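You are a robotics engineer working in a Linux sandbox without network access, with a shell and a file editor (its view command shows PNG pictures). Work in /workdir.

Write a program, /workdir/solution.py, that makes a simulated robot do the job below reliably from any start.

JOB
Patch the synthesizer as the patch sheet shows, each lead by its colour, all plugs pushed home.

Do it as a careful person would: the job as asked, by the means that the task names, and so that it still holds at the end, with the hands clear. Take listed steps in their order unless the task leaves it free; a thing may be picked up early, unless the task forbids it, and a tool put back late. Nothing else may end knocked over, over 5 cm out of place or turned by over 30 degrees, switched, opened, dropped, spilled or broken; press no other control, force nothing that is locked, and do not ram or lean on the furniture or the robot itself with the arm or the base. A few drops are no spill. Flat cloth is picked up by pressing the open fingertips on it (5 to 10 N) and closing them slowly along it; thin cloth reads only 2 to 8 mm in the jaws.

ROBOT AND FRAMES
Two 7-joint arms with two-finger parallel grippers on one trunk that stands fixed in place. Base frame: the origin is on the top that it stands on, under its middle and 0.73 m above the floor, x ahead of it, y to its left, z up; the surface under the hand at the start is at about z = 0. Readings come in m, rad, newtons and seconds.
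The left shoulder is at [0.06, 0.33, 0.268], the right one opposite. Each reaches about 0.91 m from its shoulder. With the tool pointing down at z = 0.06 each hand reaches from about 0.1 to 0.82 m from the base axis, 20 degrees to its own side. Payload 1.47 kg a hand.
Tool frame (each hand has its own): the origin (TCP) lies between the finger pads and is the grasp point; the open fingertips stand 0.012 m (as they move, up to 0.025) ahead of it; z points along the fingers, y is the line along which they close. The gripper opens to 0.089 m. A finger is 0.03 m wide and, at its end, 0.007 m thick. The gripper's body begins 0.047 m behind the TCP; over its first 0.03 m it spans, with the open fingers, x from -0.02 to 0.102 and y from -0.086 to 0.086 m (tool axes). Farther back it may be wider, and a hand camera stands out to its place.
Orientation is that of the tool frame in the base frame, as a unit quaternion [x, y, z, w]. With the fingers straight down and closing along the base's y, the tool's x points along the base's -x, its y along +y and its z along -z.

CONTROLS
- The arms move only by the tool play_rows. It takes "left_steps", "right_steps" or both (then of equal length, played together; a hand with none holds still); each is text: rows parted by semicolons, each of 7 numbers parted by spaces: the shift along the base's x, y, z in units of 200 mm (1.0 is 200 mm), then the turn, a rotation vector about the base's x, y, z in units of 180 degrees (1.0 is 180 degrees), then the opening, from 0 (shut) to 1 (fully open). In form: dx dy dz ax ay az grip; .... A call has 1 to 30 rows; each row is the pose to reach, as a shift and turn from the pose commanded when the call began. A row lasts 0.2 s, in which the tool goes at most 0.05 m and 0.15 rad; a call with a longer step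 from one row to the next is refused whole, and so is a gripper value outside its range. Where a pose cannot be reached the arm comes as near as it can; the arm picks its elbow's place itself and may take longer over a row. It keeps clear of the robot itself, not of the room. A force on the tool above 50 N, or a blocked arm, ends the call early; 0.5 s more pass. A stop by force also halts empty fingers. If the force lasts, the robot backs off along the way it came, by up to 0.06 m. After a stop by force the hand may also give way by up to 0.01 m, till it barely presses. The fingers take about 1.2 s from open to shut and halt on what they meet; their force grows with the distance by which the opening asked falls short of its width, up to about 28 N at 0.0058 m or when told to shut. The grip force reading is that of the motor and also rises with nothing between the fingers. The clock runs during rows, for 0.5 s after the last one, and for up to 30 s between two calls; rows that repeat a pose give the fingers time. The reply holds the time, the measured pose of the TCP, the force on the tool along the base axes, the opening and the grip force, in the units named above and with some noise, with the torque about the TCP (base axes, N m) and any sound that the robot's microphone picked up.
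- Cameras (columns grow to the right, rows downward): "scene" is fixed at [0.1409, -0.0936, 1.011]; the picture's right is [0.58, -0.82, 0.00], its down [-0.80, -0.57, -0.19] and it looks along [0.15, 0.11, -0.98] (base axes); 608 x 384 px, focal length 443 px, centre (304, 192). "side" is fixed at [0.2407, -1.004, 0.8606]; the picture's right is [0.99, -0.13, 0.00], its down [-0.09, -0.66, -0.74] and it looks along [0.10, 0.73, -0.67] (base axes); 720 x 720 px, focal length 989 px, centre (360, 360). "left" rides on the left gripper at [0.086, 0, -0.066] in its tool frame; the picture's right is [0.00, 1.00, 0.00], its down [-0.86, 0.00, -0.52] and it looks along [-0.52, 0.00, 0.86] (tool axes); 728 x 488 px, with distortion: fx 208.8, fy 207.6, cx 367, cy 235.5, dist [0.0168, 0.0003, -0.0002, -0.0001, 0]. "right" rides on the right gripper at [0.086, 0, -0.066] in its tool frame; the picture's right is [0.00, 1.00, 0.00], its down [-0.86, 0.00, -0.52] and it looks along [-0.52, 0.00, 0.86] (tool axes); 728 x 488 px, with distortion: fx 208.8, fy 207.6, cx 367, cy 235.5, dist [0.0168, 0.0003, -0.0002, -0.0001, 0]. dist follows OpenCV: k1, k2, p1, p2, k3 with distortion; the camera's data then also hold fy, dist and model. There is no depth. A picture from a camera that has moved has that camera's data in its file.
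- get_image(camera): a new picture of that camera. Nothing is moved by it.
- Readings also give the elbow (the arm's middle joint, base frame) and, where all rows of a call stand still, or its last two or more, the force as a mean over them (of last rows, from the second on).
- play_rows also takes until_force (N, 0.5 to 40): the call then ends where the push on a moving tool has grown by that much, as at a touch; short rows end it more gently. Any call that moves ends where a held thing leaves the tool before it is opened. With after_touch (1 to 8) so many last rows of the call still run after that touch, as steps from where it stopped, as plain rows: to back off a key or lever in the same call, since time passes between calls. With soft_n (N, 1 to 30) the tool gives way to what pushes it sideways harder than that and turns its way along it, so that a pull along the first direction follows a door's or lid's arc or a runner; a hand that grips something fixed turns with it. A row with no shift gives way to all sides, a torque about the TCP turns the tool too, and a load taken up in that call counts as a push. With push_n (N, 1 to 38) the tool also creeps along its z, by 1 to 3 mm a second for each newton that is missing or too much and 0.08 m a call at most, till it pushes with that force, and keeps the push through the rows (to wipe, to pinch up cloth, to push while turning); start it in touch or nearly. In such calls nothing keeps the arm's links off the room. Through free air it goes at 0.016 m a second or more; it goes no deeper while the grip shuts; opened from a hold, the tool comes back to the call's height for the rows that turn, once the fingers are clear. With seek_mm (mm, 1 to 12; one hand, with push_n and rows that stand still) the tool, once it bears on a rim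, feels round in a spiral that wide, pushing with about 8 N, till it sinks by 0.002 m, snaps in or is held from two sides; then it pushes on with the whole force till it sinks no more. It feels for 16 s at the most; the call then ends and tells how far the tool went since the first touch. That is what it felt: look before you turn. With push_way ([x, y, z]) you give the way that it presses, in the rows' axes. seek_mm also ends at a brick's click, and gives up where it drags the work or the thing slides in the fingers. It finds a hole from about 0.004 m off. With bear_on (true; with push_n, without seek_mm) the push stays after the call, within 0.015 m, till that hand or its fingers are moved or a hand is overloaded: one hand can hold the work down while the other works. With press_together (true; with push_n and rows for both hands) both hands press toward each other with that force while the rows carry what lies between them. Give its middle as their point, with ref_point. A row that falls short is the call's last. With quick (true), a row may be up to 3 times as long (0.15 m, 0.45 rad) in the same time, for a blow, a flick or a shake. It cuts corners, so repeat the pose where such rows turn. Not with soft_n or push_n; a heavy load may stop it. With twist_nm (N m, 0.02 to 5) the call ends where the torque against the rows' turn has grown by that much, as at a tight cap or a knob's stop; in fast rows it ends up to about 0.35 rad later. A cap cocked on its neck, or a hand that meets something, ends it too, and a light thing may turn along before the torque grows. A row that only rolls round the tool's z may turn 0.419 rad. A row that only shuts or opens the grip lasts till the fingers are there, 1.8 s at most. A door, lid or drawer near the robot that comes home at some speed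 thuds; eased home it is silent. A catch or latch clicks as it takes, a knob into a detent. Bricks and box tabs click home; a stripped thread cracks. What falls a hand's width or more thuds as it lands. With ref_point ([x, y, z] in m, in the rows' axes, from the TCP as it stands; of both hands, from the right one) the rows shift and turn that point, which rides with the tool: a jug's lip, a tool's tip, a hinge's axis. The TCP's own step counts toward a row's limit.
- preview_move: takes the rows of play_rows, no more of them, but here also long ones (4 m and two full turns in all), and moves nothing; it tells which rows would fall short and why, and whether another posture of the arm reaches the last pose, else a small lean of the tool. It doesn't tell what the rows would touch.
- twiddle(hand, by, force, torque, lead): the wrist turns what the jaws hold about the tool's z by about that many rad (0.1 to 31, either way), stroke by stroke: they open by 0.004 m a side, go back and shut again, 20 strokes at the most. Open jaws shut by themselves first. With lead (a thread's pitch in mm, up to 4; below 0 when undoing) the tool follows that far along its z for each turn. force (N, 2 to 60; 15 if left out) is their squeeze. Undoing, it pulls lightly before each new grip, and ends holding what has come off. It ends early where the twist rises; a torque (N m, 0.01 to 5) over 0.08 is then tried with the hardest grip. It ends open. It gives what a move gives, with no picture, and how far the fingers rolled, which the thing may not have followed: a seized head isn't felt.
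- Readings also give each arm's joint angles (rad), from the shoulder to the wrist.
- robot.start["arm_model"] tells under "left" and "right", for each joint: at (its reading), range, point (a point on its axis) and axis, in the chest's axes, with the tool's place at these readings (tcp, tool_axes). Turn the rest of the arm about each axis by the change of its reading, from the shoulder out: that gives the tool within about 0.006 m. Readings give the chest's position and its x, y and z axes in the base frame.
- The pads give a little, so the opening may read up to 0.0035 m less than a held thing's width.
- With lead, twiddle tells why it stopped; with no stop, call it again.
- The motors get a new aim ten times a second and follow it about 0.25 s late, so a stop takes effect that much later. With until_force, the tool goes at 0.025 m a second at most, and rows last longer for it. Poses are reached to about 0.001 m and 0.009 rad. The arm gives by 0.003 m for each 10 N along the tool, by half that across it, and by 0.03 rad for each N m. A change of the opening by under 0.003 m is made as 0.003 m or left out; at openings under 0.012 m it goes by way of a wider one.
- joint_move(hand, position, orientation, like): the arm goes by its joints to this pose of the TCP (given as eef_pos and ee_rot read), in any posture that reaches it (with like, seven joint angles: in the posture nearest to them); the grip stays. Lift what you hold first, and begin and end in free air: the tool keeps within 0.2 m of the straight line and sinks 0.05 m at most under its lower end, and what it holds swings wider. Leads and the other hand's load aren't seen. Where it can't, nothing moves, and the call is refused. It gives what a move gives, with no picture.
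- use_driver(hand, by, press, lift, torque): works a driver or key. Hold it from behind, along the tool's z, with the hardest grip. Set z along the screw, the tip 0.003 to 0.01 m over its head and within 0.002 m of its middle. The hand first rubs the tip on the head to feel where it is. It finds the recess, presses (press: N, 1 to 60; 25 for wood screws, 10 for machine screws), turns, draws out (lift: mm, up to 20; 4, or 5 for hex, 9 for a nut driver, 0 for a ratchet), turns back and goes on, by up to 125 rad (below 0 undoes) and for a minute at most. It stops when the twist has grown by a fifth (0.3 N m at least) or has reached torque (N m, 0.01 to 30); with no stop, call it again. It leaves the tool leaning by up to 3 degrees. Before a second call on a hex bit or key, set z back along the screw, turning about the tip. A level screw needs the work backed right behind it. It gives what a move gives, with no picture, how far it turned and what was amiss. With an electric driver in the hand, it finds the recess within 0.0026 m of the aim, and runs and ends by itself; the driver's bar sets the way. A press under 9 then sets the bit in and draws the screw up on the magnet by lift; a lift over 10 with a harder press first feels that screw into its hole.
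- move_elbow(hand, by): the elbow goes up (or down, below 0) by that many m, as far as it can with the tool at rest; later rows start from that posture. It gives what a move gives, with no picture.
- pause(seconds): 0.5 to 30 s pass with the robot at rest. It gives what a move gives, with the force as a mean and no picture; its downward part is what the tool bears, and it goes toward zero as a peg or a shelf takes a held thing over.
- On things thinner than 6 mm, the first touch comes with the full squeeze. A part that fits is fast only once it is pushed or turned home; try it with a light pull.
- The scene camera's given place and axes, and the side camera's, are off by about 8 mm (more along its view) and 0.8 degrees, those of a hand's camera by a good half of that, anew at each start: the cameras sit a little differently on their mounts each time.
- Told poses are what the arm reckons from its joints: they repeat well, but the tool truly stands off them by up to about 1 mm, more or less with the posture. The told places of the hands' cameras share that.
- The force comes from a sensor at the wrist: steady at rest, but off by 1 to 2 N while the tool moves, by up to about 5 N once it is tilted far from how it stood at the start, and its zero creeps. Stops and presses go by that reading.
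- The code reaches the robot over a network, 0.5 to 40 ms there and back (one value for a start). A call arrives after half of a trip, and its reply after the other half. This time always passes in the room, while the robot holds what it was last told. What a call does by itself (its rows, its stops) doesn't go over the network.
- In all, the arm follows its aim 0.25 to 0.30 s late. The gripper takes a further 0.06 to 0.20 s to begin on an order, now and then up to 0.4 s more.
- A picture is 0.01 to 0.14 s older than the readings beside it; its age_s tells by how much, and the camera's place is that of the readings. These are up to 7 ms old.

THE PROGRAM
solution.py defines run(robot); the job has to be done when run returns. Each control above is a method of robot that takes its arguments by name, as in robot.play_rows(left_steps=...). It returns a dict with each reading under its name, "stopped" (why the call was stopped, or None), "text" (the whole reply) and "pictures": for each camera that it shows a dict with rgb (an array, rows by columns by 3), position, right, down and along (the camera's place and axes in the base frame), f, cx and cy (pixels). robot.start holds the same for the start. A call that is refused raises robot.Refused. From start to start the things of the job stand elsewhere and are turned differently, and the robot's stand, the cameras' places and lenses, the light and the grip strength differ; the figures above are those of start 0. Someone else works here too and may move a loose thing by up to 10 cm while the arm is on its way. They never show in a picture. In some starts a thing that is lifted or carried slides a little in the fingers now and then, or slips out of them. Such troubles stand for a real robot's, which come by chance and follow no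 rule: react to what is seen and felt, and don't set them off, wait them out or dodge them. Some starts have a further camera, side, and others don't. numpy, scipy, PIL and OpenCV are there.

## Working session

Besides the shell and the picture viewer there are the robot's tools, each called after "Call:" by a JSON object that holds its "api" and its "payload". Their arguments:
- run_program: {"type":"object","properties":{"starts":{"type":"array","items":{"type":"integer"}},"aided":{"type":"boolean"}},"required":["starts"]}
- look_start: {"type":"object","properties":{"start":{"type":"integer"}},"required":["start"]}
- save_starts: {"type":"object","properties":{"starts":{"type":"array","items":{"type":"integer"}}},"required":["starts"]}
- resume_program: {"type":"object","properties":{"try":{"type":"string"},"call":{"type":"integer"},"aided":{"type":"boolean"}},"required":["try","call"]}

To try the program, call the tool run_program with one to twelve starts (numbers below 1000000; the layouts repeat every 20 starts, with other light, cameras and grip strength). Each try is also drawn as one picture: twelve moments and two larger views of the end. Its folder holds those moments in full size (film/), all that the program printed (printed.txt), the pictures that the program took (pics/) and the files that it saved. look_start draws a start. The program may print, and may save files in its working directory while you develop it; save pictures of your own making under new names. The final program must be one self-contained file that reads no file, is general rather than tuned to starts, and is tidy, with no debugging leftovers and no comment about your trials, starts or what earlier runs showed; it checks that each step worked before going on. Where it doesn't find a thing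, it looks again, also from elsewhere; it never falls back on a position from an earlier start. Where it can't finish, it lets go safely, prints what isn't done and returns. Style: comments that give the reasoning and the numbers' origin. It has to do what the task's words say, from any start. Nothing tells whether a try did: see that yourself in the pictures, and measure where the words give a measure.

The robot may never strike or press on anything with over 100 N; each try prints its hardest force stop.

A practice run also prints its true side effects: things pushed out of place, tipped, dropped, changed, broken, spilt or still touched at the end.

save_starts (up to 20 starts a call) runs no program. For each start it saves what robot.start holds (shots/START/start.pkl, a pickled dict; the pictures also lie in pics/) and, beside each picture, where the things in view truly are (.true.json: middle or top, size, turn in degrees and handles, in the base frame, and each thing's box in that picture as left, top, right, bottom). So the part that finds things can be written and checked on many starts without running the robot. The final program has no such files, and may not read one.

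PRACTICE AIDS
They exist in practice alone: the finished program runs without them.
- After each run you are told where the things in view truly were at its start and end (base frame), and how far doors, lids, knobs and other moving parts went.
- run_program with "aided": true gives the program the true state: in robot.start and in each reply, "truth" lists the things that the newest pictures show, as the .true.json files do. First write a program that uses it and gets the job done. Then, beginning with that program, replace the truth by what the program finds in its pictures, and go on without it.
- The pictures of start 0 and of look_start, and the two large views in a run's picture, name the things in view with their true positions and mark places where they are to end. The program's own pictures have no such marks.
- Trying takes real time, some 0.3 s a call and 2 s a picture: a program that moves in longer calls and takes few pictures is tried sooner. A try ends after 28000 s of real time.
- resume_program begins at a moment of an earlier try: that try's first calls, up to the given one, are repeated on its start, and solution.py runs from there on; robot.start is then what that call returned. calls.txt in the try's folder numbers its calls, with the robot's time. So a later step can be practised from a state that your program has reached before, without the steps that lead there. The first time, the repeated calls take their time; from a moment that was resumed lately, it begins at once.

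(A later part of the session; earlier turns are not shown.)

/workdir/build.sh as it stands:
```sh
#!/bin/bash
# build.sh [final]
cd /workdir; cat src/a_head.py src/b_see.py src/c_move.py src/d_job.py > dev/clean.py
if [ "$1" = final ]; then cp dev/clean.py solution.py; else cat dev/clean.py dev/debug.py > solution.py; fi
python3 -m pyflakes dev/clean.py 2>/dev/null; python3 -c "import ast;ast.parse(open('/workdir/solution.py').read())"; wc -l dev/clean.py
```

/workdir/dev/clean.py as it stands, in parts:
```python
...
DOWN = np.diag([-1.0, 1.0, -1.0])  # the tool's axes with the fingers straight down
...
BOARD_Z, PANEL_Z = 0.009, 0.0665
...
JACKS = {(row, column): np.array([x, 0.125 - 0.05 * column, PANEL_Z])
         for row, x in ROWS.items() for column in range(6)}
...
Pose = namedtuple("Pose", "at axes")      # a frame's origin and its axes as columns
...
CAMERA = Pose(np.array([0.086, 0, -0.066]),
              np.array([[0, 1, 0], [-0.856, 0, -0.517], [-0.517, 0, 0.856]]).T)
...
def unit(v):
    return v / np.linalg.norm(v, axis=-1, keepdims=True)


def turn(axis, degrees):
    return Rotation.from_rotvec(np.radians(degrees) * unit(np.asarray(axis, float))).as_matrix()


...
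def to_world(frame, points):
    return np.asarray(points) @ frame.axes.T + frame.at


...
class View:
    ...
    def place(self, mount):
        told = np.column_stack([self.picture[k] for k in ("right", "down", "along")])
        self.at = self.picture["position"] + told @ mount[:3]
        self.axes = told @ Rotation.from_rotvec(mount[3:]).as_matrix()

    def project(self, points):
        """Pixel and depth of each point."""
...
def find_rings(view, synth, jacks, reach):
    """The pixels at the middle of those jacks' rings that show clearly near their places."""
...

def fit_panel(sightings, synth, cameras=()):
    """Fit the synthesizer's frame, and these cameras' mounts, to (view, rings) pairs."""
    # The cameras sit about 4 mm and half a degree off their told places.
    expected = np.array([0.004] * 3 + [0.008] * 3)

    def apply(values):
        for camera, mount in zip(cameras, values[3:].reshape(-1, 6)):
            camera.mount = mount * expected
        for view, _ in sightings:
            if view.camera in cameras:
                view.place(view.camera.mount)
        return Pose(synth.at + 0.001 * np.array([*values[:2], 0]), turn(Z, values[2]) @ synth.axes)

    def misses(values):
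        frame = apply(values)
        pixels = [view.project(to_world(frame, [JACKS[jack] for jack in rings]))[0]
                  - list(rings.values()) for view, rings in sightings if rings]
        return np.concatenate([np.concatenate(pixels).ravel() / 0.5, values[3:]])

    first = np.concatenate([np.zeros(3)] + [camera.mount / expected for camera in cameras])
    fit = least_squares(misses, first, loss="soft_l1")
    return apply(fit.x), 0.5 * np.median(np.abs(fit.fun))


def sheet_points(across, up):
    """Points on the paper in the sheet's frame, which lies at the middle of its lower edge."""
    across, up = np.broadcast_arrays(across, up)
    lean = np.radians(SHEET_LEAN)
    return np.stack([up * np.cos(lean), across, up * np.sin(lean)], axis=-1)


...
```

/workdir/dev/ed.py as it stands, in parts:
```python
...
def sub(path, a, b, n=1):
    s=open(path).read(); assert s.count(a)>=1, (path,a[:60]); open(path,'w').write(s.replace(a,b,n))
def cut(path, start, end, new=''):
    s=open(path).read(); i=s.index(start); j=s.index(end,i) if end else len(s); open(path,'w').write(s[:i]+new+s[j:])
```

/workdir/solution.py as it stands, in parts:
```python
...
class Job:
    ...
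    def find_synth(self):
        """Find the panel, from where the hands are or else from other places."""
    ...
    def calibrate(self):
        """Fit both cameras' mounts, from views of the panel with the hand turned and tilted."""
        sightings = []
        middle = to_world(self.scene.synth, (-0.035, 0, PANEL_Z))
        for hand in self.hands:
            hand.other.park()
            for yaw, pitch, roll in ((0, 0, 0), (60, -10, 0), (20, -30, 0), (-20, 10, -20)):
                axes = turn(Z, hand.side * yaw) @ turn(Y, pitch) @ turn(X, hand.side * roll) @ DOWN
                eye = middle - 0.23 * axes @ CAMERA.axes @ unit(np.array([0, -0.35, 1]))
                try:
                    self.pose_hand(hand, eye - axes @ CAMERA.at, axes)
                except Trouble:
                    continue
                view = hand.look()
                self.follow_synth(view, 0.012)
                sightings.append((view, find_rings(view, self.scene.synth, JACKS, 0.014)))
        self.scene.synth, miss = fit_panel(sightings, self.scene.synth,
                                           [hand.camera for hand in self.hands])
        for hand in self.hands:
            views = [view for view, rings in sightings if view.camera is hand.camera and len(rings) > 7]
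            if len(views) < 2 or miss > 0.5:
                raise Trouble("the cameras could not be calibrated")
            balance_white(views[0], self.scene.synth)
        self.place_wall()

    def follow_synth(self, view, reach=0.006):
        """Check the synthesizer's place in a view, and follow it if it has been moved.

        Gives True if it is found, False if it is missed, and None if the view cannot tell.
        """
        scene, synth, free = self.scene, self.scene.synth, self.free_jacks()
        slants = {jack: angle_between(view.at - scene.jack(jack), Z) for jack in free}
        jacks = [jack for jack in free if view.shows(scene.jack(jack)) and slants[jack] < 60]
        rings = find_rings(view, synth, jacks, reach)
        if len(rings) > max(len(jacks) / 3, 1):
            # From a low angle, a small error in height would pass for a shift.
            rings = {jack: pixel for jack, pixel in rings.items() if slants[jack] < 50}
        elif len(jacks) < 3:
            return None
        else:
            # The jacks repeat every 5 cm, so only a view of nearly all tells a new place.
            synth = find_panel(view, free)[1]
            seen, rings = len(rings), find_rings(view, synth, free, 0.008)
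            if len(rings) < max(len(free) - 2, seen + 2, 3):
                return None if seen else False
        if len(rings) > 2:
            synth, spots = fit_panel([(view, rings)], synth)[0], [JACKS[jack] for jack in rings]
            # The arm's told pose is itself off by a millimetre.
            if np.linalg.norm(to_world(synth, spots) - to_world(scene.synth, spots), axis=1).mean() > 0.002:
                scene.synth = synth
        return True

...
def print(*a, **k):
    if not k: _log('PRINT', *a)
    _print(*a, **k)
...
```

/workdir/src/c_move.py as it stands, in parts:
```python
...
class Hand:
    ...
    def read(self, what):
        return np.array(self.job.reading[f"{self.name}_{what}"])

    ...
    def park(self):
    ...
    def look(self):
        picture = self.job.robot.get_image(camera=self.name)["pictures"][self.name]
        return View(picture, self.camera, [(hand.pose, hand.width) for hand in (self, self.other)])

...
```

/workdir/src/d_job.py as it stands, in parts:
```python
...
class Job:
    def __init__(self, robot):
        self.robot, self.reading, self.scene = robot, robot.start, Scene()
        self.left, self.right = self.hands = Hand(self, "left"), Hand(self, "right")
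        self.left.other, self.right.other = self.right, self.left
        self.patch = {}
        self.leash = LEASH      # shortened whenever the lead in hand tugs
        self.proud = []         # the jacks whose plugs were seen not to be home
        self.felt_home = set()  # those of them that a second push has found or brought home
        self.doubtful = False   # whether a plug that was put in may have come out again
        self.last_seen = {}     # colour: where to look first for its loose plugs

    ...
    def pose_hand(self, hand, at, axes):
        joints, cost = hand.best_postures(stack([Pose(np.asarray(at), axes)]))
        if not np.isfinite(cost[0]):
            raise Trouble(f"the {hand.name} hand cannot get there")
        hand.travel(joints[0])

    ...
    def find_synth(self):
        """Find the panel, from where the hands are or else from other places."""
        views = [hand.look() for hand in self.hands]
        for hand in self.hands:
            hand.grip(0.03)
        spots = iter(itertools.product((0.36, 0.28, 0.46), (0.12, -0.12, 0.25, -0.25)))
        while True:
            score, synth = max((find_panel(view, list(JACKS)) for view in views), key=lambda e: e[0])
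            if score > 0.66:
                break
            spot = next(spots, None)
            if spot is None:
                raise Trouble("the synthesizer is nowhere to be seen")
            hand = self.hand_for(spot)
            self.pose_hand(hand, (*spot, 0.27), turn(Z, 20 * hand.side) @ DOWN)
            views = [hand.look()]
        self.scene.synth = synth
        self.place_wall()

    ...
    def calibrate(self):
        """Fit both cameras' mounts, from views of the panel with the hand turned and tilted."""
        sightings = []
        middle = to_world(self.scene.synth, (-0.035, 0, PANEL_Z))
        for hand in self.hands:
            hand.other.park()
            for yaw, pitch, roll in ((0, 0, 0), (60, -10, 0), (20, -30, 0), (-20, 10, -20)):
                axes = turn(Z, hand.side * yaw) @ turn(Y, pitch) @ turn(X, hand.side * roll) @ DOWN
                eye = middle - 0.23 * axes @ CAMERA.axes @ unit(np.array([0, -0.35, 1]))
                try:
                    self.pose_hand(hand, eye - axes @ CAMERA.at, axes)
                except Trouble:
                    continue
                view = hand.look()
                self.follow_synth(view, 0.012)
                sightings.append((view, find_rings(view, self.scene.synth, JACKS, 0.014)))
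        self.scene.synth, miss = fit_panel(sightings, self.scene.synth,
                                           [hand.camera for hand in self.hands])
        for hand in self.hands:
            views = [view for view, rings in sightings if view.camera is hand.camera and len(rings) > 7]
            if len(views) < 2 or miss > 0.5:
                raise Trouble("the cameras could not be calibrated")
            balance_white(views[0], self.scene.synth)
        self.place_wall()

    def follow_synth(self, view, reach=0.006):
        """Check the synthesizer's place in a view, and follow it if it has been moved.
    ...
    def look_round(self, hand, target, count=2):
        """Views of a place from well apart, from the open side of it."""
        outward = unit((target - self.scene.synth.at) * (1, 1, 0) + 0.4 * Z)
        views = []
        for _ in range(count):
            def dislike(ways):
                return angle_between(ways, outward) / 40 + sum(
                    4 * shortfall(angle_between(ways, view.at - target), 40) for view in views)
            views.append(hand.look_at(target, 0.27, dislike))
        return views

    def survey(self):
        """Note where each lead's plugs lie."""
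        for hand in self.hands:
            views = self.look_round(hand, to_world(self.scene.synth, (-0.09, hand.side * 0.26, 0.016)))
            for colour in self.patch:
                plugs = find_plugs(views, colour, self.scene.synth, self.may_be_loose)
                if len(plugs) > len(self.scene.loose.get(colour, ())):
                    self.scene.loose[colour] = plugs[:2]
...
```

```bash
cd /workdir && cp -r src dev/old8 && cat dev/k8.py; echo ------; cat dev/debug.py; echo -----; cat dev/rv.py; echo ----; cat dev/ed.py; echo ----; cat rs sm sg; ls runs | tail -20
```

```text
exec(open('dev/clean.py').read()); import pickle,json,sys
np.set_printoptions(precision=4,suppress=True,linewidth=220)
out=pickle.load(open('dev/sight.pkl','rb'))
def truth(n):
    T=json.load(open(f'shots/{n}/pics/000_scene.true.json'))['things']+json.load(open(f'shots/{n}/pics/000_side.true.json'))['things']
    P=np.array([t['centre'] for t in T if 'plug' in t['name']]); s=[t for t in T if t['name']=='desktop synthesizer'][0]
    return Pose(np.array(s['centre'][:2]+[0]),turn(Z,-np.degrees(np.polyfit(P[:,1],P[:,0],1)[0])))
class V(View):
    def __init__(s,pic,cam): s.picture,s.camera=pic,cam; s.focal=np.array([pic['f'],pic['fy']]); s.middle=np.array([pic['cx'],pic['cy']]); s.place(cam.mount)
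def fit(S,synth,sig=None,px=0.5,lens=0,ret=False):
    cams={'left':Camera(),'right':Camera()}; views=[(V(p,cams[h]),r,h=='right') for h,p,r in S if len(r)>2]
    ex=np.array([0.004]*3+[0.008]*3); n=len(views)
    pts=[np.array([JACKS[j] for j in r]) for _,r,_ in views]; pix=[np.array(list(r.values())) for _,r,_ in views]
    def frame(x): return Pose(synth.at+0.001*np.array([*x[:2],0]),turn(Z,x[2])@synth.axes)
    def res(x):
        f=frame(x); o=[]
        for k,(v,r,h) in enumerate(views):
            m=x[3+6*h:9+6*h]*ex
            if sig is not None: m=m+x[21+6*k:27+6*k]*np.repeat(sig,3)
            v.place(m); q=v.project(to_world(f,pts[k]))[0]
            if lens: l=x[15+3*h:18+3*h]*lens; q=v.middle+(q-v.middle)*(1+0.005*l[0])+l[1:]
            o.append((q-pix[k]).ravel()/px)
        return np.concatenate(o+[x[3:]])
    r=least_squares(res,np.zeros(21+(6*n if sig is not None else 0)),loss='soft_l1')
    m=sum(2*len(p) for p in pts)
    return frame(r.x),np.sqrt(np.mean(r.fun[:m]**2))*px,r.x
if __name__=='__main__':
  R={}
  for name,(_,S) in out.items():
    T=truth(int(name.split('start')[1])%20); row=[]
    first=next(i for i in range(2,20) if len(S[i][2])==0)
    for key,sub,kw in (('now',S[2:first],{}),('+start',S[:first],{}),('nuis',S[:first],dict(sig=(0.0005,0.002),px=0.25)),('lens',S[:first],dict(lens=1)),('all',S[:40],{})):
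        f,rms,x=fit(sub,T,**kw); e=[*(1000*(f.at-T.at)[:2]),1000*(f.axes[1,0]-T.axes[1,0]),rms]; R.setdefault(key,[]).append(e); row.append('%s %4.1f %4.1f %5.1f (%.2f)'%(key,*e))
    print(name,' | '.join(row),flush=True)
  for k,v in R.items(): print(k,np.mean(v,0),np.std(v,0))
------


# ======== development wrapper (not part of the final program) ========
import time as _time, pickle as _pickle, traceback as _tb, os as _os
np.set_printoptions(precision=4, suppress=True, linewidth=220)
_LOG = open('log.txt', 'w'); _VIEWS = []; _T0 = _time.time(); _N = [0]; _COL = [None]
def _log(*a):
    print('[%4.0f]' % (_time.time() - _T0), *a, file=_LOG, flush=True)
_print = print
def print(*a, **k):
    if not k: _log('PRINT', *a)
    _print(*a, **k)
def _truth(job, colour=None):
    if 'truth' not in job.robot.start: return []
    r = job.robot.preview_move(left_steps='0 0 0 0 0 0 1')
    return [(t['name'][0], t['centre'], t['yaw'], t['tilt']) for t in r.get('truth', []) if 'plug' in t['name'] and (colour is None or colour in t['name'])]
def _fmt(p): return 'c%s ax%s' % (p.centre + 0.0085 * p.axis, p.axis.round(3))
_call = Job.call
def _dcall(self, control, **a):
    try: _call(self, control, **a)
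    except Trouble as t:
        _log('  REFUSED', control, a, t); raise
    r = self.reading; h = a.get('hand') or ('left' if 'left_steps' in a else 'right')
    extra = [l.replace('the force on the tool changed by as much as was asked; the commanded pose now l','TOUCH|').split('|')[0][:400] for l in r['text'].split('\n') if not l.startswith(('left_', 'right_', 'chest', 'clock')) and 'joints allow' not in l]
    dq = '' if 'like' not in a else 'dq%.2f' % np.abs(np.array(a['like']) - r[h + '_joint angles']).max()
    _N[0] += 1
    if 'heard' in r['text'] or (r['stopped'] and 'as was asked' not in r['stopped']): _log('  NOTE', 't%.0f' % r['clock'], extra)
    _log('   ', control[:5], h[0], '#%d' % _N[0], 't%.0f' % r['clock'], r[h + '_eef_pos'], 'q', np.round(r[h + '_joint angles'], 2), dq, 'F', r[h + '_wrist_force'], 'w', r[h + '_gripper_width'], a.get('until_force', ''), extra or '')
Job.call = _dcall
_look = Hand.look
def _dview(self):
    v = _look(self); v.index = len(_VIEWS); picture = v.picture
    _VIEWS.append(dict(hand=self.name, picture={**picture, 'rgb': cv2.imencode('.jpg', picture['rgb'], [cv2.IMWRITE_JPEG_QUALITY, 97, cv2.IMWRITE_JPEG_SAMPLING_FACTOR, cv2.IMWRITE_JPEG_SAMPLING_FACTOR_444])[1]}, mount=self.camera.mount.copy(), gains=self.camera.gains.copy(),
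                       grippers=[(tuple(p), w) for p, w in v.grippers], synth=self.scene.synth and tuple(self.scene.synth), seated=dict(self.scene.seated)))
    _log('    view', v.index, self.name, v.at.round(3)); return v
Hand.look = _dview
def _wrap(owner, name, show=None, truth=False):
    f = getattr(owner, name) if owner else globals()[name]
    def g(*a, **k):
        t = _time.time()
        if owner: _log(name, *[x for x in a[1:] if isinstance(x, (str, bool)) or (isinstance(x, tuple) and isinstance(x[0], str))])
        try: r = f(*a, **k)
        except Trouble as e:
            _log('  <-', name, 'TROUBLE', e, _truth(a[0]) if truth else ''); raise
        if show: _log('  <-', name, '%.1fs' % (_time.time() - t), show(a, r))
        if truth: _log('     TRUTH', _truth(a[0], next((x for x in a[1:] if isinstance(x, str)), None)))
        return r
    setattr(owner, name, g) if owner else globals().__setitem__(name, g)
def _grip(g): return g and '%s %s open %.3f cost %.2f held %s %s q %s' % (g.hand.name, _fmt(g.plug), g.opening, g.cost, g.held.centre, g.held.axis.round(2), g.joints.round(2))
_SHOW = dict(
    calibrate=(lambda a, r: (a[0].scene.synth.at, a[0].scene.synth.axes[1, 0], [(h.camera.mount, h.camera.gains) for h in a[0].hands]), False),
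    find_patch=(lambda a, r: (a[0].scene.sheet.at, a[0].patch), False),
    survey=(lambda a, r: {c: [_fmt(p) for p in v] for c, v in a[0].scene.loose.items()}, False),
    find_loose=(lambda a, r: [_fmt(p) for p in r], True), take=(lambda a, r: _fmt(in_world(a[1].hand.pose, a[1].hand.held)), True),
    choose_direct=(lambda a, r: r and (_grip(r[0]), r[2]), False), choose_grip=(lambda a, r: _grip(r[0]), False), draw_out=(None, True),
    find_hole=(lambda a, r: r, False), regrip=(None, False), insert=(None, True), push_home=(None, False), plug_in=(None, False), let_go=(None, False), leave=(None, True), inspect=(None, False), lay_down=(None, False), bring=(lambda a, r: r, False))
def _probe(self, look=False):
    if 'truth' not in self.robot.start: return
    colour = _COL[0]
    for h in self.hands:
        if h.held is not None:
            if look: h.look()
            _log('  probe', _fmt(in_world(h.pose, h.held)), _truth(self, colour)); return
    _log('  probe', _truth(self, colour))
Job.probe = _probe
for _n, (_s, _t) in _SHOW.items():
    if hasattr(Job, _n): _wrap(Job, _n, _s, _t)
_fs = Job.follow_synth
def _dfs(self, view, *a):
    b = self.scene.synth; r = _fs(self, view, *a)
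    if self.scene.synth is not b: _log('  SYNTH MOVED', view.index, self.scene.synth.at - b.at, self.scene.synth.axes[1, 0] - b.axes[1, 0])
    elif not r: _log('  synth', view.index, r)
    return r
Job.follow_synth = _dfs
_wrap(None, 'fit_plug', lambda a, r: ([v.index for v in a[0]], a[1], _fmt(r[0]), r[1].round(2).tolist()))
_plug_in = Job.plug_in; _SNAP = []
def _snap(self, colour):
    sc = self.scene; _COL[0] = colour
    _SNAP.append(dict(clock=self.reading['clock'], synth=tuple(sc.synth), sheet=tuple(sc.sheet), seated=dict(sc.seated), loose={c: [tuple(p) for p in v] for c, v in sc.loose.items()}, doorpost=sc.doorpost,
                      patch=self.patch, last=dict(self.last_seen), cams=[(h.camera.mount, h.camera.gains) for h in self.hands]))
    _pickle.dump(_SNAP, open('snaps.pkl', 'wb')); _log('SNAP', len(_SNAP) - 1, 'clock', self.reading['clock'])
    return _plug_in(self, colour)
Job.plug_in = _snap
_RESUME = None
def _resumed(robot):
    job = Job(robot); d = _pickle.loads(_RESUME); sc = job.scene
    sc.synth, sc.sheet, sc.seated, sc.doorpost, job.patch, job.last_seen = Pose(*d['synth']), Pose(*d['sheet']), d['seated'], d.get('doorpost', d['synth'][0] + DOORPOST), d['patch'], d['last']
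    sc.loose = {c: [Plug(*p) for p in v] for c, v in d['loose'].items()}
    for h, (m, g) in zip(job.hands, d['cams']): h.camera.mount, h.camera.gains = m, g
    [h.choose_parking() for h in job.hands]; job.patch_all(); [h.park() for h in job.hands]; print(job.left_undone())
_run = run
def run(robot):
    try: (_resumed if robot.start['clock'] > 1 else _run)(robot)
    except Exception:
        _log(_tb.format_exc()); _print(_tb.format_exc()[-700:])
    finally:
        _pickle.dump(_VIEWS, open('views.pkl', 'wb')); _log('END')
-----
import pickle,json,time,sys,glob,os
exec(open('/workdir/dev/clean.py').read())
np.set_printoptions(precision=4,suppress=True,linewidth=200)
class Run:
    def __init__(s,name):
        s.dir=glob.glob(f'/workdir/runs/{name}*')[0]; s.V=pickle.load(open(s.dir+'/views.pkl','rb'))
    def view(s,i):
        d=s.V[i]; cam=Camera(); cam.mount=d['mount']; cam.gains=d['gains']
        pic={**d['picture'],'rgb':cv2.imdecode(d['picture']['rgb'],1)}
        v=View(pic,cam,[(Pose(*p),w) for p,w in d['grippers']]); v.synth=d['synth'] and Pose(*d['synth']); v.seated=d['seated']; v.index=i; v.hand=d['hand']; return v
def crop(v,centre,half=0.06,size=480,plugs=(),colour=None,gain=1.4,cover=False):
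    uv,d=v.project(centre); r=half*208/d; k=size/(2*r)
    u,w=np.meshgrid(uv[0]+(np.arange(size)-size/2)/k,uv[1]+(np.arange(size)-size/2)/k); u=u.astype(np.float32); w=w.astype(np.float32)
    src=v.rgb*gain if colour is None else np.dstack([v.mask(colour)*255]*2+[v.covered*120.]).astype(np.float32)
    im=np.clip(cv2.remap(src,u,w,cv2.INTER_CUBIC),0,255).astype(np.uint8)
    rays=v.rays(np.c_[u.ravel(),w.ravel()].astype(float))
    for p,c in zip(plugs,((255,0,255),(0,255,255),(255,255,255))):
        o=plug_outline(v.at,rays,p.centre[None],p.axis[None])[0].reshape(size,size)
        cs,_=cv2.findContours((o<0).astype(np.uint8),cv2.RETR_LIST,cv2.CHAIN_APPROX_NONE); cv2.drawContours(im,cs,-1,c,1)
        t=(v.project(p.centre+TIP*p.axis)[0]-uv)*k+size/2; cv2.circle(im,tuple(int(a) for a in t),3,c,1)
    return im
def show(ims,n=3,name='z'):
    ims=list(ims)
    while len(ims)%n: ims.append(ims[0]*0)
    cv2.imwrite(f'/workdir/mine/{name}.png',np.vstack([np.hstack(ims[i:i+n]) for i in range(0,len(ims),n)])[...,::-1])
def full(r,idx,n=2,gain=1.2,name='z',scale=1):
    ims=[]
    for i in idx:
        im=np.clip(r.view(i).rgb*gain,0,255).astype(np.uint8)
        if scale!=1: im=cv2.resize(im,None,fx=scale,fy=scale,interpolation=cv2.INTER_AREA)
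        cv2.putText(im,str(i),(5,20),0,0.6,(255,255,0),2); ims.append(im)
    show(ims,n,name)
----
A,B,C,D,G='src/a_head.py','src/b_see.py','src/c_move.py','src/d_job.py','dev/debug.py'
def sub(path, a, b, n=1):
    s=open(path).read(); assert s.count(a)>=1, (path,a[:60]); open(path,'w').write(s.replace(a,b,n))
def cut(path, start, end, new=''):
    s=open(path).read(); i=s.index(start); j=s.index(end,i) if end else len(s); open(path,'w').write(s[:i]+new+s[j:])
----
#!/bin/bash
# rs RUN SNAP [extra.py]: build a debug solution that resumes from a snapshot; prints the call number
cd /workdir; ./build.sh >/dev/null
python3 - "$@" <<'P'
import sys,glob,pickle
d=glob.glob('/workdir/runs/%s*'%sys.argv[1])[0]; s=pickle.load(open(d+'/snaps.pkl','rb'))[int(sys.argv[2])]
t=open('solution.py').read().replace('_RESUME = None','_RESUME = %r'%pickle.dumps(s))
if len(sys.argv)>3: t+=open(sys.argv[3]).read()
open('solution.py','w').write(t)
n=[l.split() for l in open(d+'/calls.txt')]
print(d.split('/')[-1],'clock',s['clock'],[(a[0],a[3]) for a in n if abs(float(a[1])-s['clock'])<0.06])
P
#!/usr/bin/env python3
# sm RUN: one line per attempt
import sys,glob,re
for d in sorted(glob.glob('/workdir/runs/%s*'%sys.argv[1])):
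    print('==',d.split('/')[-1],end=''); go=False
    try: L=open(d+'/log.txt').read().split('\n')
    except OSError: continue
    for l in L:
        l=re.sub(r'^\[ *\d+\] *','',l); o=None
        if m:=re.match(r'SNAP (\d+) clock (\d+)',l): print('\n%s@%s'%m.groups(),end=' '); go=True
        elif m:=re.match(r'plug_in (\w+)',l): o=m.group(1)
        elif m:=re.match(r'<- choose_(direct|grip) \S+ \(?.?(left|right)',l): o=m.group(1)[0]+'-'+m.group(2)[0]
        elif m:=re.match(r"find_hole \('(\w+)', (\d)",l): o=''.join(m.groups())
        elif l.startswith('PRINT'): o='"'+l[6:110]+'"'
        elif l.startswith('NOTE'):
            t=re.match(r'NOTE (t\d+)',l).group(1); o=' '.join(re.findall(r"heard: ([^']*)",l)+re.findall(r"'(the \w+ \w+ leant[^']*)",l))
            if 'first touch' in l: o='s'+o
            elif 'stopped' in l: o+=' '+t+' '+re.search(r"stopped[^:]*: ([^;']*)",l).group(1)
        elif l.startswith('play_') and 'first touch' in l and 'stopped' not in l: o='x'
        elif l.startswith('SYNTH') and go: o=l[:50]
        elif re.match(r'(push_home|draw_out|lay_down|inspect|regrip|REFUSED|Traceback|\w*Error|END)',l): o=l.split()[0]
        elif m:=re.match(r'synth \d+ False',l): o=l
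        if o: print(o,end=' ')
    print()
#!/bin/bash
# sg RUN SNAP [regex] [width]: the log of one attempt
awk -v s="SNAP $2 " -v e="SNAP $(($2+1)) " 'index($0,s){p=1} index($0,e){p=0} p' /workdir/runs/$1*/log.txt | sed -E "s/^\[ *[0-9]+\] *//; s/'hardest press.*//; s/dq0.0[0-3]//; s/\['stopped in row ([0-9]+) \((left|right) hand\): /[r\1 /; s/  +/ /g" | grep -E "${3:-.}" | cut -c1-${4:-200}
021_start13
021_start3
021_start6
022_start10
022_start12
022_start2
022_start6
023_start12
024_start40
024_start42
024_start46
024_start50
025_start61
025_start64
025_start65
025_start67
025_start68
025_start69
025_start70
025_start71
```

```bash
cd /workdir && cat dev/h5.py; ./sm 025_start70 | cut -c1-220 | head -80
```

```text
exec(open('dev/t3.py').read().split("if __name__")[0])
import glob
def load(run,i,n=0):
    job=setup(n); sc=job.scene; d=pickle.load(open(glob.glob(f'runs/{run}*')[0]+'/snaps.pkl','rb'))[i]
    sc.synth, sc.sheet, sc.seated, sc.doorpost, job.patch, job.last_seen = Pose(*d['synth']), Pose(*d['sheet']), d['seated'], d.get('doorpost', d['synth'][0] + DOORPOST), d['patch'], d['last']
    sc.loose = {c: [Plug(*p) for p in v] for c, v in d['loose'].items()}
    [h.choose_parking() for h in job.hands]
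    return job
def put(h,q,w=None):
    T=h.arm.forward(np.array(q,float))[0]; r=h.job.reading; r[h.name+'_joint angles']=np.array(q,float); r[h.name+'_eef_pos']=T.at[0]; r[h.name+'_ee_rot']=Rotation.from_matrix(T.axes[0]).as_quat()
    if w: r[h.name+'_gripper_width']=w
if __name__=='__main__':
    job=load('010',6); h=job.left; sc=job.scene; sc.loose['green']=[]
    put(job.right,Hand.PARKED); put(h,[0.38,-0.51,0.63,2.5,-0.52,0.58,1.74],0.015); h.held=Plug(np.array([0,0,0.0195]),Z)
    place=sc.jack(('OUT',5)); yaws=np.arange(-180,180,10)
    tools = stack([upright(h.held, place + (COLLAR - TIP) * Z, yaw) for yaw in yaws])
    q,c=h.best_postures(tools,Hand.PARKED[None]); room=sc.hand_room(tools,0.027)
    for y,a,b,r in zip(yaws,q,c,room):
        p,k=carry_route(h,h.pose,h.joints,upright(h.held,place+HOVER*Z,y),h.held,OVER_CORDS); print(y,a.round(2),b.round(2),r.round(3),k)
== 025_start70
0@78 red d-r OUT3 s ssnap 
1@180 red g-r regrip IN0 s ssnap 
2@375 green SYNTH MOVED 29 [-0.0001  0.0032  0.    ] 0.0002595 g-l draw_out 
3@449 green SYNTH MOVED 34 [-0.0014 -0.0027  0.    ] 0.0040719 g-l draw_out 
4@520 green d-l IN3 s ssnap 
5@706 green g-l regrip OUT5 s "Trouble: the green plug does not go in." lay_down 
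6@935 green g-r regrip OUT5 s ssnap 
7@1194 blue SYNTH MOVED 62 [ 0.0019 -0.0009  0.    ] -0.001965 d-l OUT0 s ssnap 
8@1326 blue g-r draw_out 
9@1416 blue g-r regrip IN2 s s push_home snap 
10@1608 yellow d-r "Trouble: the yellow plug is not where it was." 
11@1653 yellow d-r IN5 s ssnap 
12@1792 yellow g-l draw_out 
13@1870 yellow g-l regrip OUT1 s ssnap inspect "The red plug is no longer in its jack." "The red plug is no longer in its jack." 
14@2095 red SYNTH MOVED 117 [-0.0028 -0.0007  0.    ] -0.00440 inspect "The green plug is no longer in its jack." "The blue plug is no longer in its jack." "The yellow plug is no longer in its jack." 
15@2157 red SYNTH MOVED 130 [ 0.0031 -0.0017  0.    ] 0.007066 g-l "Trouble: the red plug is not where it was." 
16@2201 red g-l "Trouble: the red plug is not where it was." 
17@2255 red "Trouble: the synthesizer's jacks cannot be made out." 
18@2280 red "Trouble: the synthesizer's jacks cannot be made out." 
19@2304 red "Trouble: the synthesizer's jacks cannot be made out." 
20@2330 red "Trouble: the synthesizer's jacks cannot be made out." 
21@2354 green "Trouble: the synthesizer's jacks cannot be made out." 
22@2380 green "Trouble: the synthesizer's jacks cannot be made out." 
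23@2407 green "Trouble: the synthesizer's jacks cannot be made out." 
24@2434 green "Trouble: the synthesizer's jacks cannot be made out." 
25@2459 blue "Trouble: the synthesizer's jacks cannot be made out." 
26@2485 blue "Trouble: the synthesizer's jacks cannot be made out." 
27@2510 blue "Trouble: the synthesizer's jacks cannot be made out." 
28@2536 blue "Trouble: the synthesizer's jacks cannot be made out." 
29@2559 yellow "Trouble: the synthesizer's jacks cannot be made out." 
30@2584 yellow "Trouble: the synthesizer's jacks cannot be made out." 
31@2610 yellow "Trouble: the synthesizer's jacks cannot be made out." 
32@2633 yellow "Trouble: the synthesizer's jacks cannot be made out." inspect "Trouble: the synthesizer's jacks cannot be made out." inspect "Trouble: the synthesizer's jacks cannot be made out." inspect "Trouble: the sy
33@2742 red "Trouble: the synthesizer's jacks cannot be made out." inspect "Trouble: the synthesizer's jacks cannot be made out." inspect "Trouble: the synthesizer's jacks cannot be made out." inspect "Trouble: the synth
34@2848 red "Trouble: the synthesizer's jacks cannot be made out." inspect "Trouble: the synthesizer's jacks cannot be made out." inspect "Trouble: the synthesizer's jacks cannot be made out." inspect "Trouble: the synth
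35@2948 red "Trouble: the synthesizer's jacks cannot be made out." inspect SYNTH MOVED 314 [-0.0046  0.0006  0.    ] 0.031761 
36@3007 red g-r "Trouble: the red plug is not where it was." 
37@3081 red SYNTH MOVED 330 [-0.0013  0.003   0.    ] -0.00094 inspect "The red plug is no longer in its jack." 
38@3125 red inspect "The red plug is no longer in its jack." 
39@3181 red inspect "The red plug is no longer in its jack." 
40@3234 red inspect "The red plug is no longer in its jack." 
41@3293 red inspect "The red plug is no longer in its jack." 
42@3349 red inspect "The red plug is no longer in its jack." 
43@3408 green inspect "The green plug is no longer in its jack." 
44@3456 green inspect "The red plug is no longer in its jack." "The green plug is no longer in its jack." 
45@3501 green SYNTH MOVED 429 [ 0.0014 -0.0031  0.    ] -0.00047 inspect SYNTH MOVED 433 [0.0002 0.0022 0.    ] -0.00172448 "The green plug is no longer in its jack." 
46@3551 green SYNTH MOVED 441 [-0.0002 -0.0021  0.    ] 0.001614 inspect SYNTH MOVED 445 [0.0003 0.0024 0.    ] -0.00195132 "The green plug is no longer in its jack." 
47@3601 green SYNTH MOVED 453 [-0.0005 -0.0023  0.    ] 0.002034 g-r "Trouble: the green plug is not where it was." 
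48@3644 green synth 458 False g-r "Trouble: the green plug is not where it was." 
49@3688 green synth 466 False synth 467 False inspect "The green plug is no longer in its jack." 
50@3740 green inspect SYNTH MOVED 485 [0.0004 0.0023 0.    ] -0.00303077 "The green plug is no longer in its jack." 
51@3794 green SYNTH MOVED 493 [-0.0005 -0.0024  0.    ] 0.003277 inspect SYNTH MOVED 497 [0.0005 0.002  0.    ] -0.00178294 "The green plug is no longer in its jack." 
52@3845 green SYNTH MOVED 505 [-0.0003 -0.0021  0.    ] 0.001718 inspect SYNTH MOVED 509 [0.0004 0.002  0.    ] -0.00127953 "The green plug is no longer in its jack." 
53@3899 blue SYNTH MOVED 517 [-0.0008 -0.002   0.    ] 0.002119 g-l "Trouble: something lies under the fingers." 
54@3948 blue g-l "Trouble: something lies under the fingers." "The left hand is held back on its way up." "The left hand is held back on its way up." 
55@4021 blue synth 534 False "Trouble: the synthesizer's jacks cannot be made out." 
56@4056 blue synth 540 False "Trouble: the synthesizer's jacks cannot be made out." 
57@4081 blue synth 546 False "Trouble: the synthesizer's jacks cannot be made out." 
58@4104 blue synth 552 False "Trouble: the synthesizer's jacks cannot be made out." 
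59@4132 yellow "Trouble: the synthesizer's jacks cannot be made out." 
60@4155 yellow synth 564 False "Trouble: the synthesizer's jacks cannot be made out." 
61@4179 yellow synth 570 False "Trouble: the synthesizer's jacks cannot be made out." 
62@4205 yellow synth 576 False "Trouble: the synthesizer's jacks cannot be made out." inspect synth 582 False "Trouble: the synthesizer's jacks cannot be made out." inspect synth 588 False "Trouble: the synthesizer's jac
63@4309 red synth 600 False "Trouble: the synthesizer's jacks cannot be made out." inspect 
64@4367 red SYNTH MOVED 610 [0.0007 0.0021 0.    ] -0.00358785 d-l "Trouble: something lies under the fingers." "The left hand is held back on its way up." "The left hand is held back on its way up." 
65@4422 red d-l "A cord has tugged at the hand." "A cord has tugged at the hand." "A cord has tugged at the hand." "A cord has tugged at the hand." "A cord has tugged at the hand." "Trouble: the cord is caught." lay_down
66@4505 red SYNTH MOVED 626 [-0.0005 -0.0019  0.    ] 0.002249 d-r "Trouble: the red plug is not where it was." "The right hand is held back on its way up." 
67@4566 red d-l "Trouble: something lies under the fingers." 
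68@4623 red synth 643 False SYNTH MOVED 644 [-0.0023  0.004   0.    ] -0.00374 d-r "Trouble: the red plug is not where it was." 
69@4682 red SYNTH MOVED 652 [ 0.0023 -0.0043  0.    ] 0.003531 d-l "Trouble: the red plug is not where it was." 
70@4729 red d-l "Trouble: something lies under the fingers." 
71@4784 red d-r "Trouble: the red plug is not where it was." 
72@4839 green synth 673 False synth 674 False inspect SYNTH MOVED 680 [0.0004 0.0025 0.    ] -0.00069918 "The green plug is no longer in its jack." 
73@4892 green SYNTH MOVED 688 [-0.0007 -0.0026  0.    ] 0.001253 inspect SYNTH MOVED 692 [0.0006 0.0023 0.    ] -0.00231714 "The green plug is no longer in its jack." 
74@4943 green inspect "The green plug is no longer in its jack." 
75@4994 green inspect "The green plug is no longer in its jack." 
76@5048 green SYNTH MOVED 724 [-0.0004 -0.002   0.    ] 0.002296 inspect SYNTH MOVED 728 [0.0006 0.0023 0.    ] -0.00167924 "The green plug is no longer in its jack." 
77@5100 green SYNTH MOVED 736 [-0.0002 -0.002   0.    ] 0.001687 inspect SYNTH MOVED 740 [0.0002 0.0022 0.    ] -0.00188445 "The green plug is no longer in its jack." 
78@5157 green SYNTH MOVED 748 [-0.0004 -0.0022  0.    ] 0.001164 inspect SYNTH MOVED 752 [-0.      0.0021  0.    ] -0.00098 "The green plug is no longer in its jack." 
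```

```bash
cd /workdir && cat > dev/e1.py <<'E'
exec(open('dev/ed.py').read())
cut(B,'def fit_panel(','def sheet_points(','''def fit_panel(sightings, synth, cameras=()):
    """Fit the synthesizer's frame, and these cameras' mounts, to (view, rings) pairs.
    Also gives the median miss in pixels."""
    # The cameras sit about 4 mm and half a degree off their told places. In each posture the
    # arm's told pose is off by a further 0.5 mm and a tenth of a degree; a ring by 0.25 pixels.
    mounting, wobble, grain = np.repeat([0.004, 0.008], 3), np.repeat([0.0005, 0.002], 3), 0.25
    sightings = [(view, rings) for view, rings in sightings if rings]

    def frame(values):
        return Pose(synth.at + 0.001 * np.array([*values[:2], 0]), turn(Z, values[2]) @ synth.axes)

    def misses(values):
        mounts, errors = np.split(values[3:].reshape(-1, 6), [len(cameras)])
        for camera, mount in zip(cameras, mounts):
            camera.mount = mount * mounting
        pixels = []
        for (view, rings), error in zip(sightings, errors):
            view.place(view.camera.mount + error * wobble)
            spots = to_world(frame(values), [JACKS[jack] for jack in rings])
            pixels.append(view.project(spots)[0] - list(rings.values()))
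        return np.concatenate(pixels).ravel()

    fit = least_squares(lambda values: np.append(misses(values) / grain, values[3:]),
                        np.zeros(3 + 6 * (len(cameras) + len(sightings))), loss="soft_l1")
    return frame(fit.x), np.median(np.abs(misses(fit.x)))


''')
sub(D,'''        """Find the panel, from where the hands are or else from other places."""
        views = [hand.look() for hand in self.hands]
''','''        """Find the panel, from where the hands are or else from other places."""
        views = self.first_views = [hand.look() for hand in self.hands]
''')
sub(D,'''        self.patch = {}
        self.leash''','''        self.first_views, self.patch = [], {}
        self.leash''')
cut(D,'''        sightings = []
        middle = to_world(self.scene.synth, (-0.035, 0, PANEL_Z))''','''        for hand in self.hands:
            views = [view for view, rings''','''        views = []
        middle = to_world(self.scene.synth, (-0.035, 0, PANEL_Z))
        for hand in self.hands:
            hand.other.park()
            for yaw, pitch, roll in ((0, 0, 0), (60, -10, 0), (20, -30, 0), (-20, 10, -20)):
                axes = turn(Z, hand.side * yaw) @ turn(Y, pitch) @ turn(X, hand.side * roll) @ DOWN
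                eye = middle - 0.23 * axes @ CAMERA.axes @ unit(np.array([0, -0.35, 1]))
                try:
                    self.pose_hand(hand, eye - axes @ CAMERA.at, axes)
                except Trouble:
                    continue
                views.append(hand.look())
                self.follow_synth(views[-1], 0.012)
                sightings.append((view, find_rings(view, self.scene.synth, JACKS, 0.014)))
''')
E
grep -n "first_views" src/*.py | head; sed -n 1,40p dev/k7.py 2>/dev/null | head -50; grep -ln "sight.pkl" dev/*.py
```

```text
# collect ring sightings of all runs
exec(open('dev/rv.py').read())
import re
out={}
for d in sorted(glob.glob('runs/02[0145]_*')):
    name=d.split('/')[1]; r=Run(name); n=int(name.split('start')[1])%20
    T=json.load(open(f'shots/{n}/pics/000_scene.true.json'))['things']
    s=[t for t in T if t['name']=='desktop synthesizer'][0]; b=[t for t in T if t['name']=='synthesizer kit board'][0]
    true=Pose(np.array(s['centre'][:2]+[0]),turn(Z,s['yaw']+90))
    S=[]
    for i in range(min(len(r.V),75)):
        v=r.view(i); cal=r.V[min(12,len(r.V)-1)]
        free=[j for j in JACKS if j not in v.seated]
        sy=v.synth or true
        rings=find_rings(v,sy,[j for j in free if angle_between(v.at-to_world(sy,JACKS[j]),Z)<62],0.012 if i<11 else 0.006)
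        pic={k:x for k,x in v.picture.items() if k!='rgb'}
        S.append((v.hand,pic,rings))
    out[name]=(tuple(true),S); print(name,s['yaw'],s['centre'],[len(x[2]) for x in S][:40],flush=True)
pickle.dump(out,open('dev/sight.pkl','wb'))
dev/k7.py
dev/k8.py
```

```bash
cd /workdir && python3 - <<'E'
exec(open('dev/e1.py').read().split("sub(D,")[0])
sub(D,'''        """Fit both cameras' mounts, from views of the panel with the hand turned and tilted."""''',
'''        """Fit both cameras' mounts, from views of the panel with the hand turned and tilted, and
        with the panel to either side, which tells a turned camera from a turned panel."""''')
sub(D,'''            for yaw, pitch, roll in ((0, 0, 0), (60, -10, 0), (20, -30, 0), (-20, 10, -20)):
                axes = turn(Z, hand.side * yaw) @ turn(Y, pitch) @ turn(X, hand.side * roll) @ DOWN
                eye = middle - 0.23 * axes @ CAMERA.axes @ unit(np.array([0, -0.35, 1]))
''','''            for yaw, pitch, roll, aside in ((0, 0, 0, -0.6), (0, 0, 0, 0), (0, 0, 0, 0.6),
                                            (-20, 10, -20, 0), (20, -30, 0, 0), (60, -10, 0, 0)):
                axes = turn(Z, hand.side * yaw) @ turn(Y, pitch) @ turn(X, hand.side * roll) @ DOWN
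                eye = middle - 0.217 * axes @ CAMERA.axes @ (hand.side * aside, -0.35, 1)
''')
sub(D,"if len(views) < 2 or miss > 0.5:","if len(views) < 3 or miss > 0.3:")
sub(D,'''            # The arm's told pose is itself off by a millimetre.
            if np.linalg.norm(to_world(synth, spots) - to_world(scene.synth, spots), axis=1).mean() > 0.002:''',
'''            # One view alone may put it 3 mm off.
            if np.linalg.norm(to_world(synth, spots) - to_world(scene.synth, spots), axis=1).mean() > 0.0035:''')
E
./build.sh; cat >> solution.py <<'E'

_fp = fit_panel
def fit_panel(s, sy, cams=()):
    r = _fp(s, sy, cams)
    if cams: print('CAL', [len(x) for _, x in s], r[0].at.round(4), round(r[0].axes[1, 0], 4), round(r[1], 3))
    return r
def _do(self):
    self.find_synth(); self.calibrate()
Job.do = _do
E
```

```text
2085 dev/clean.py
```

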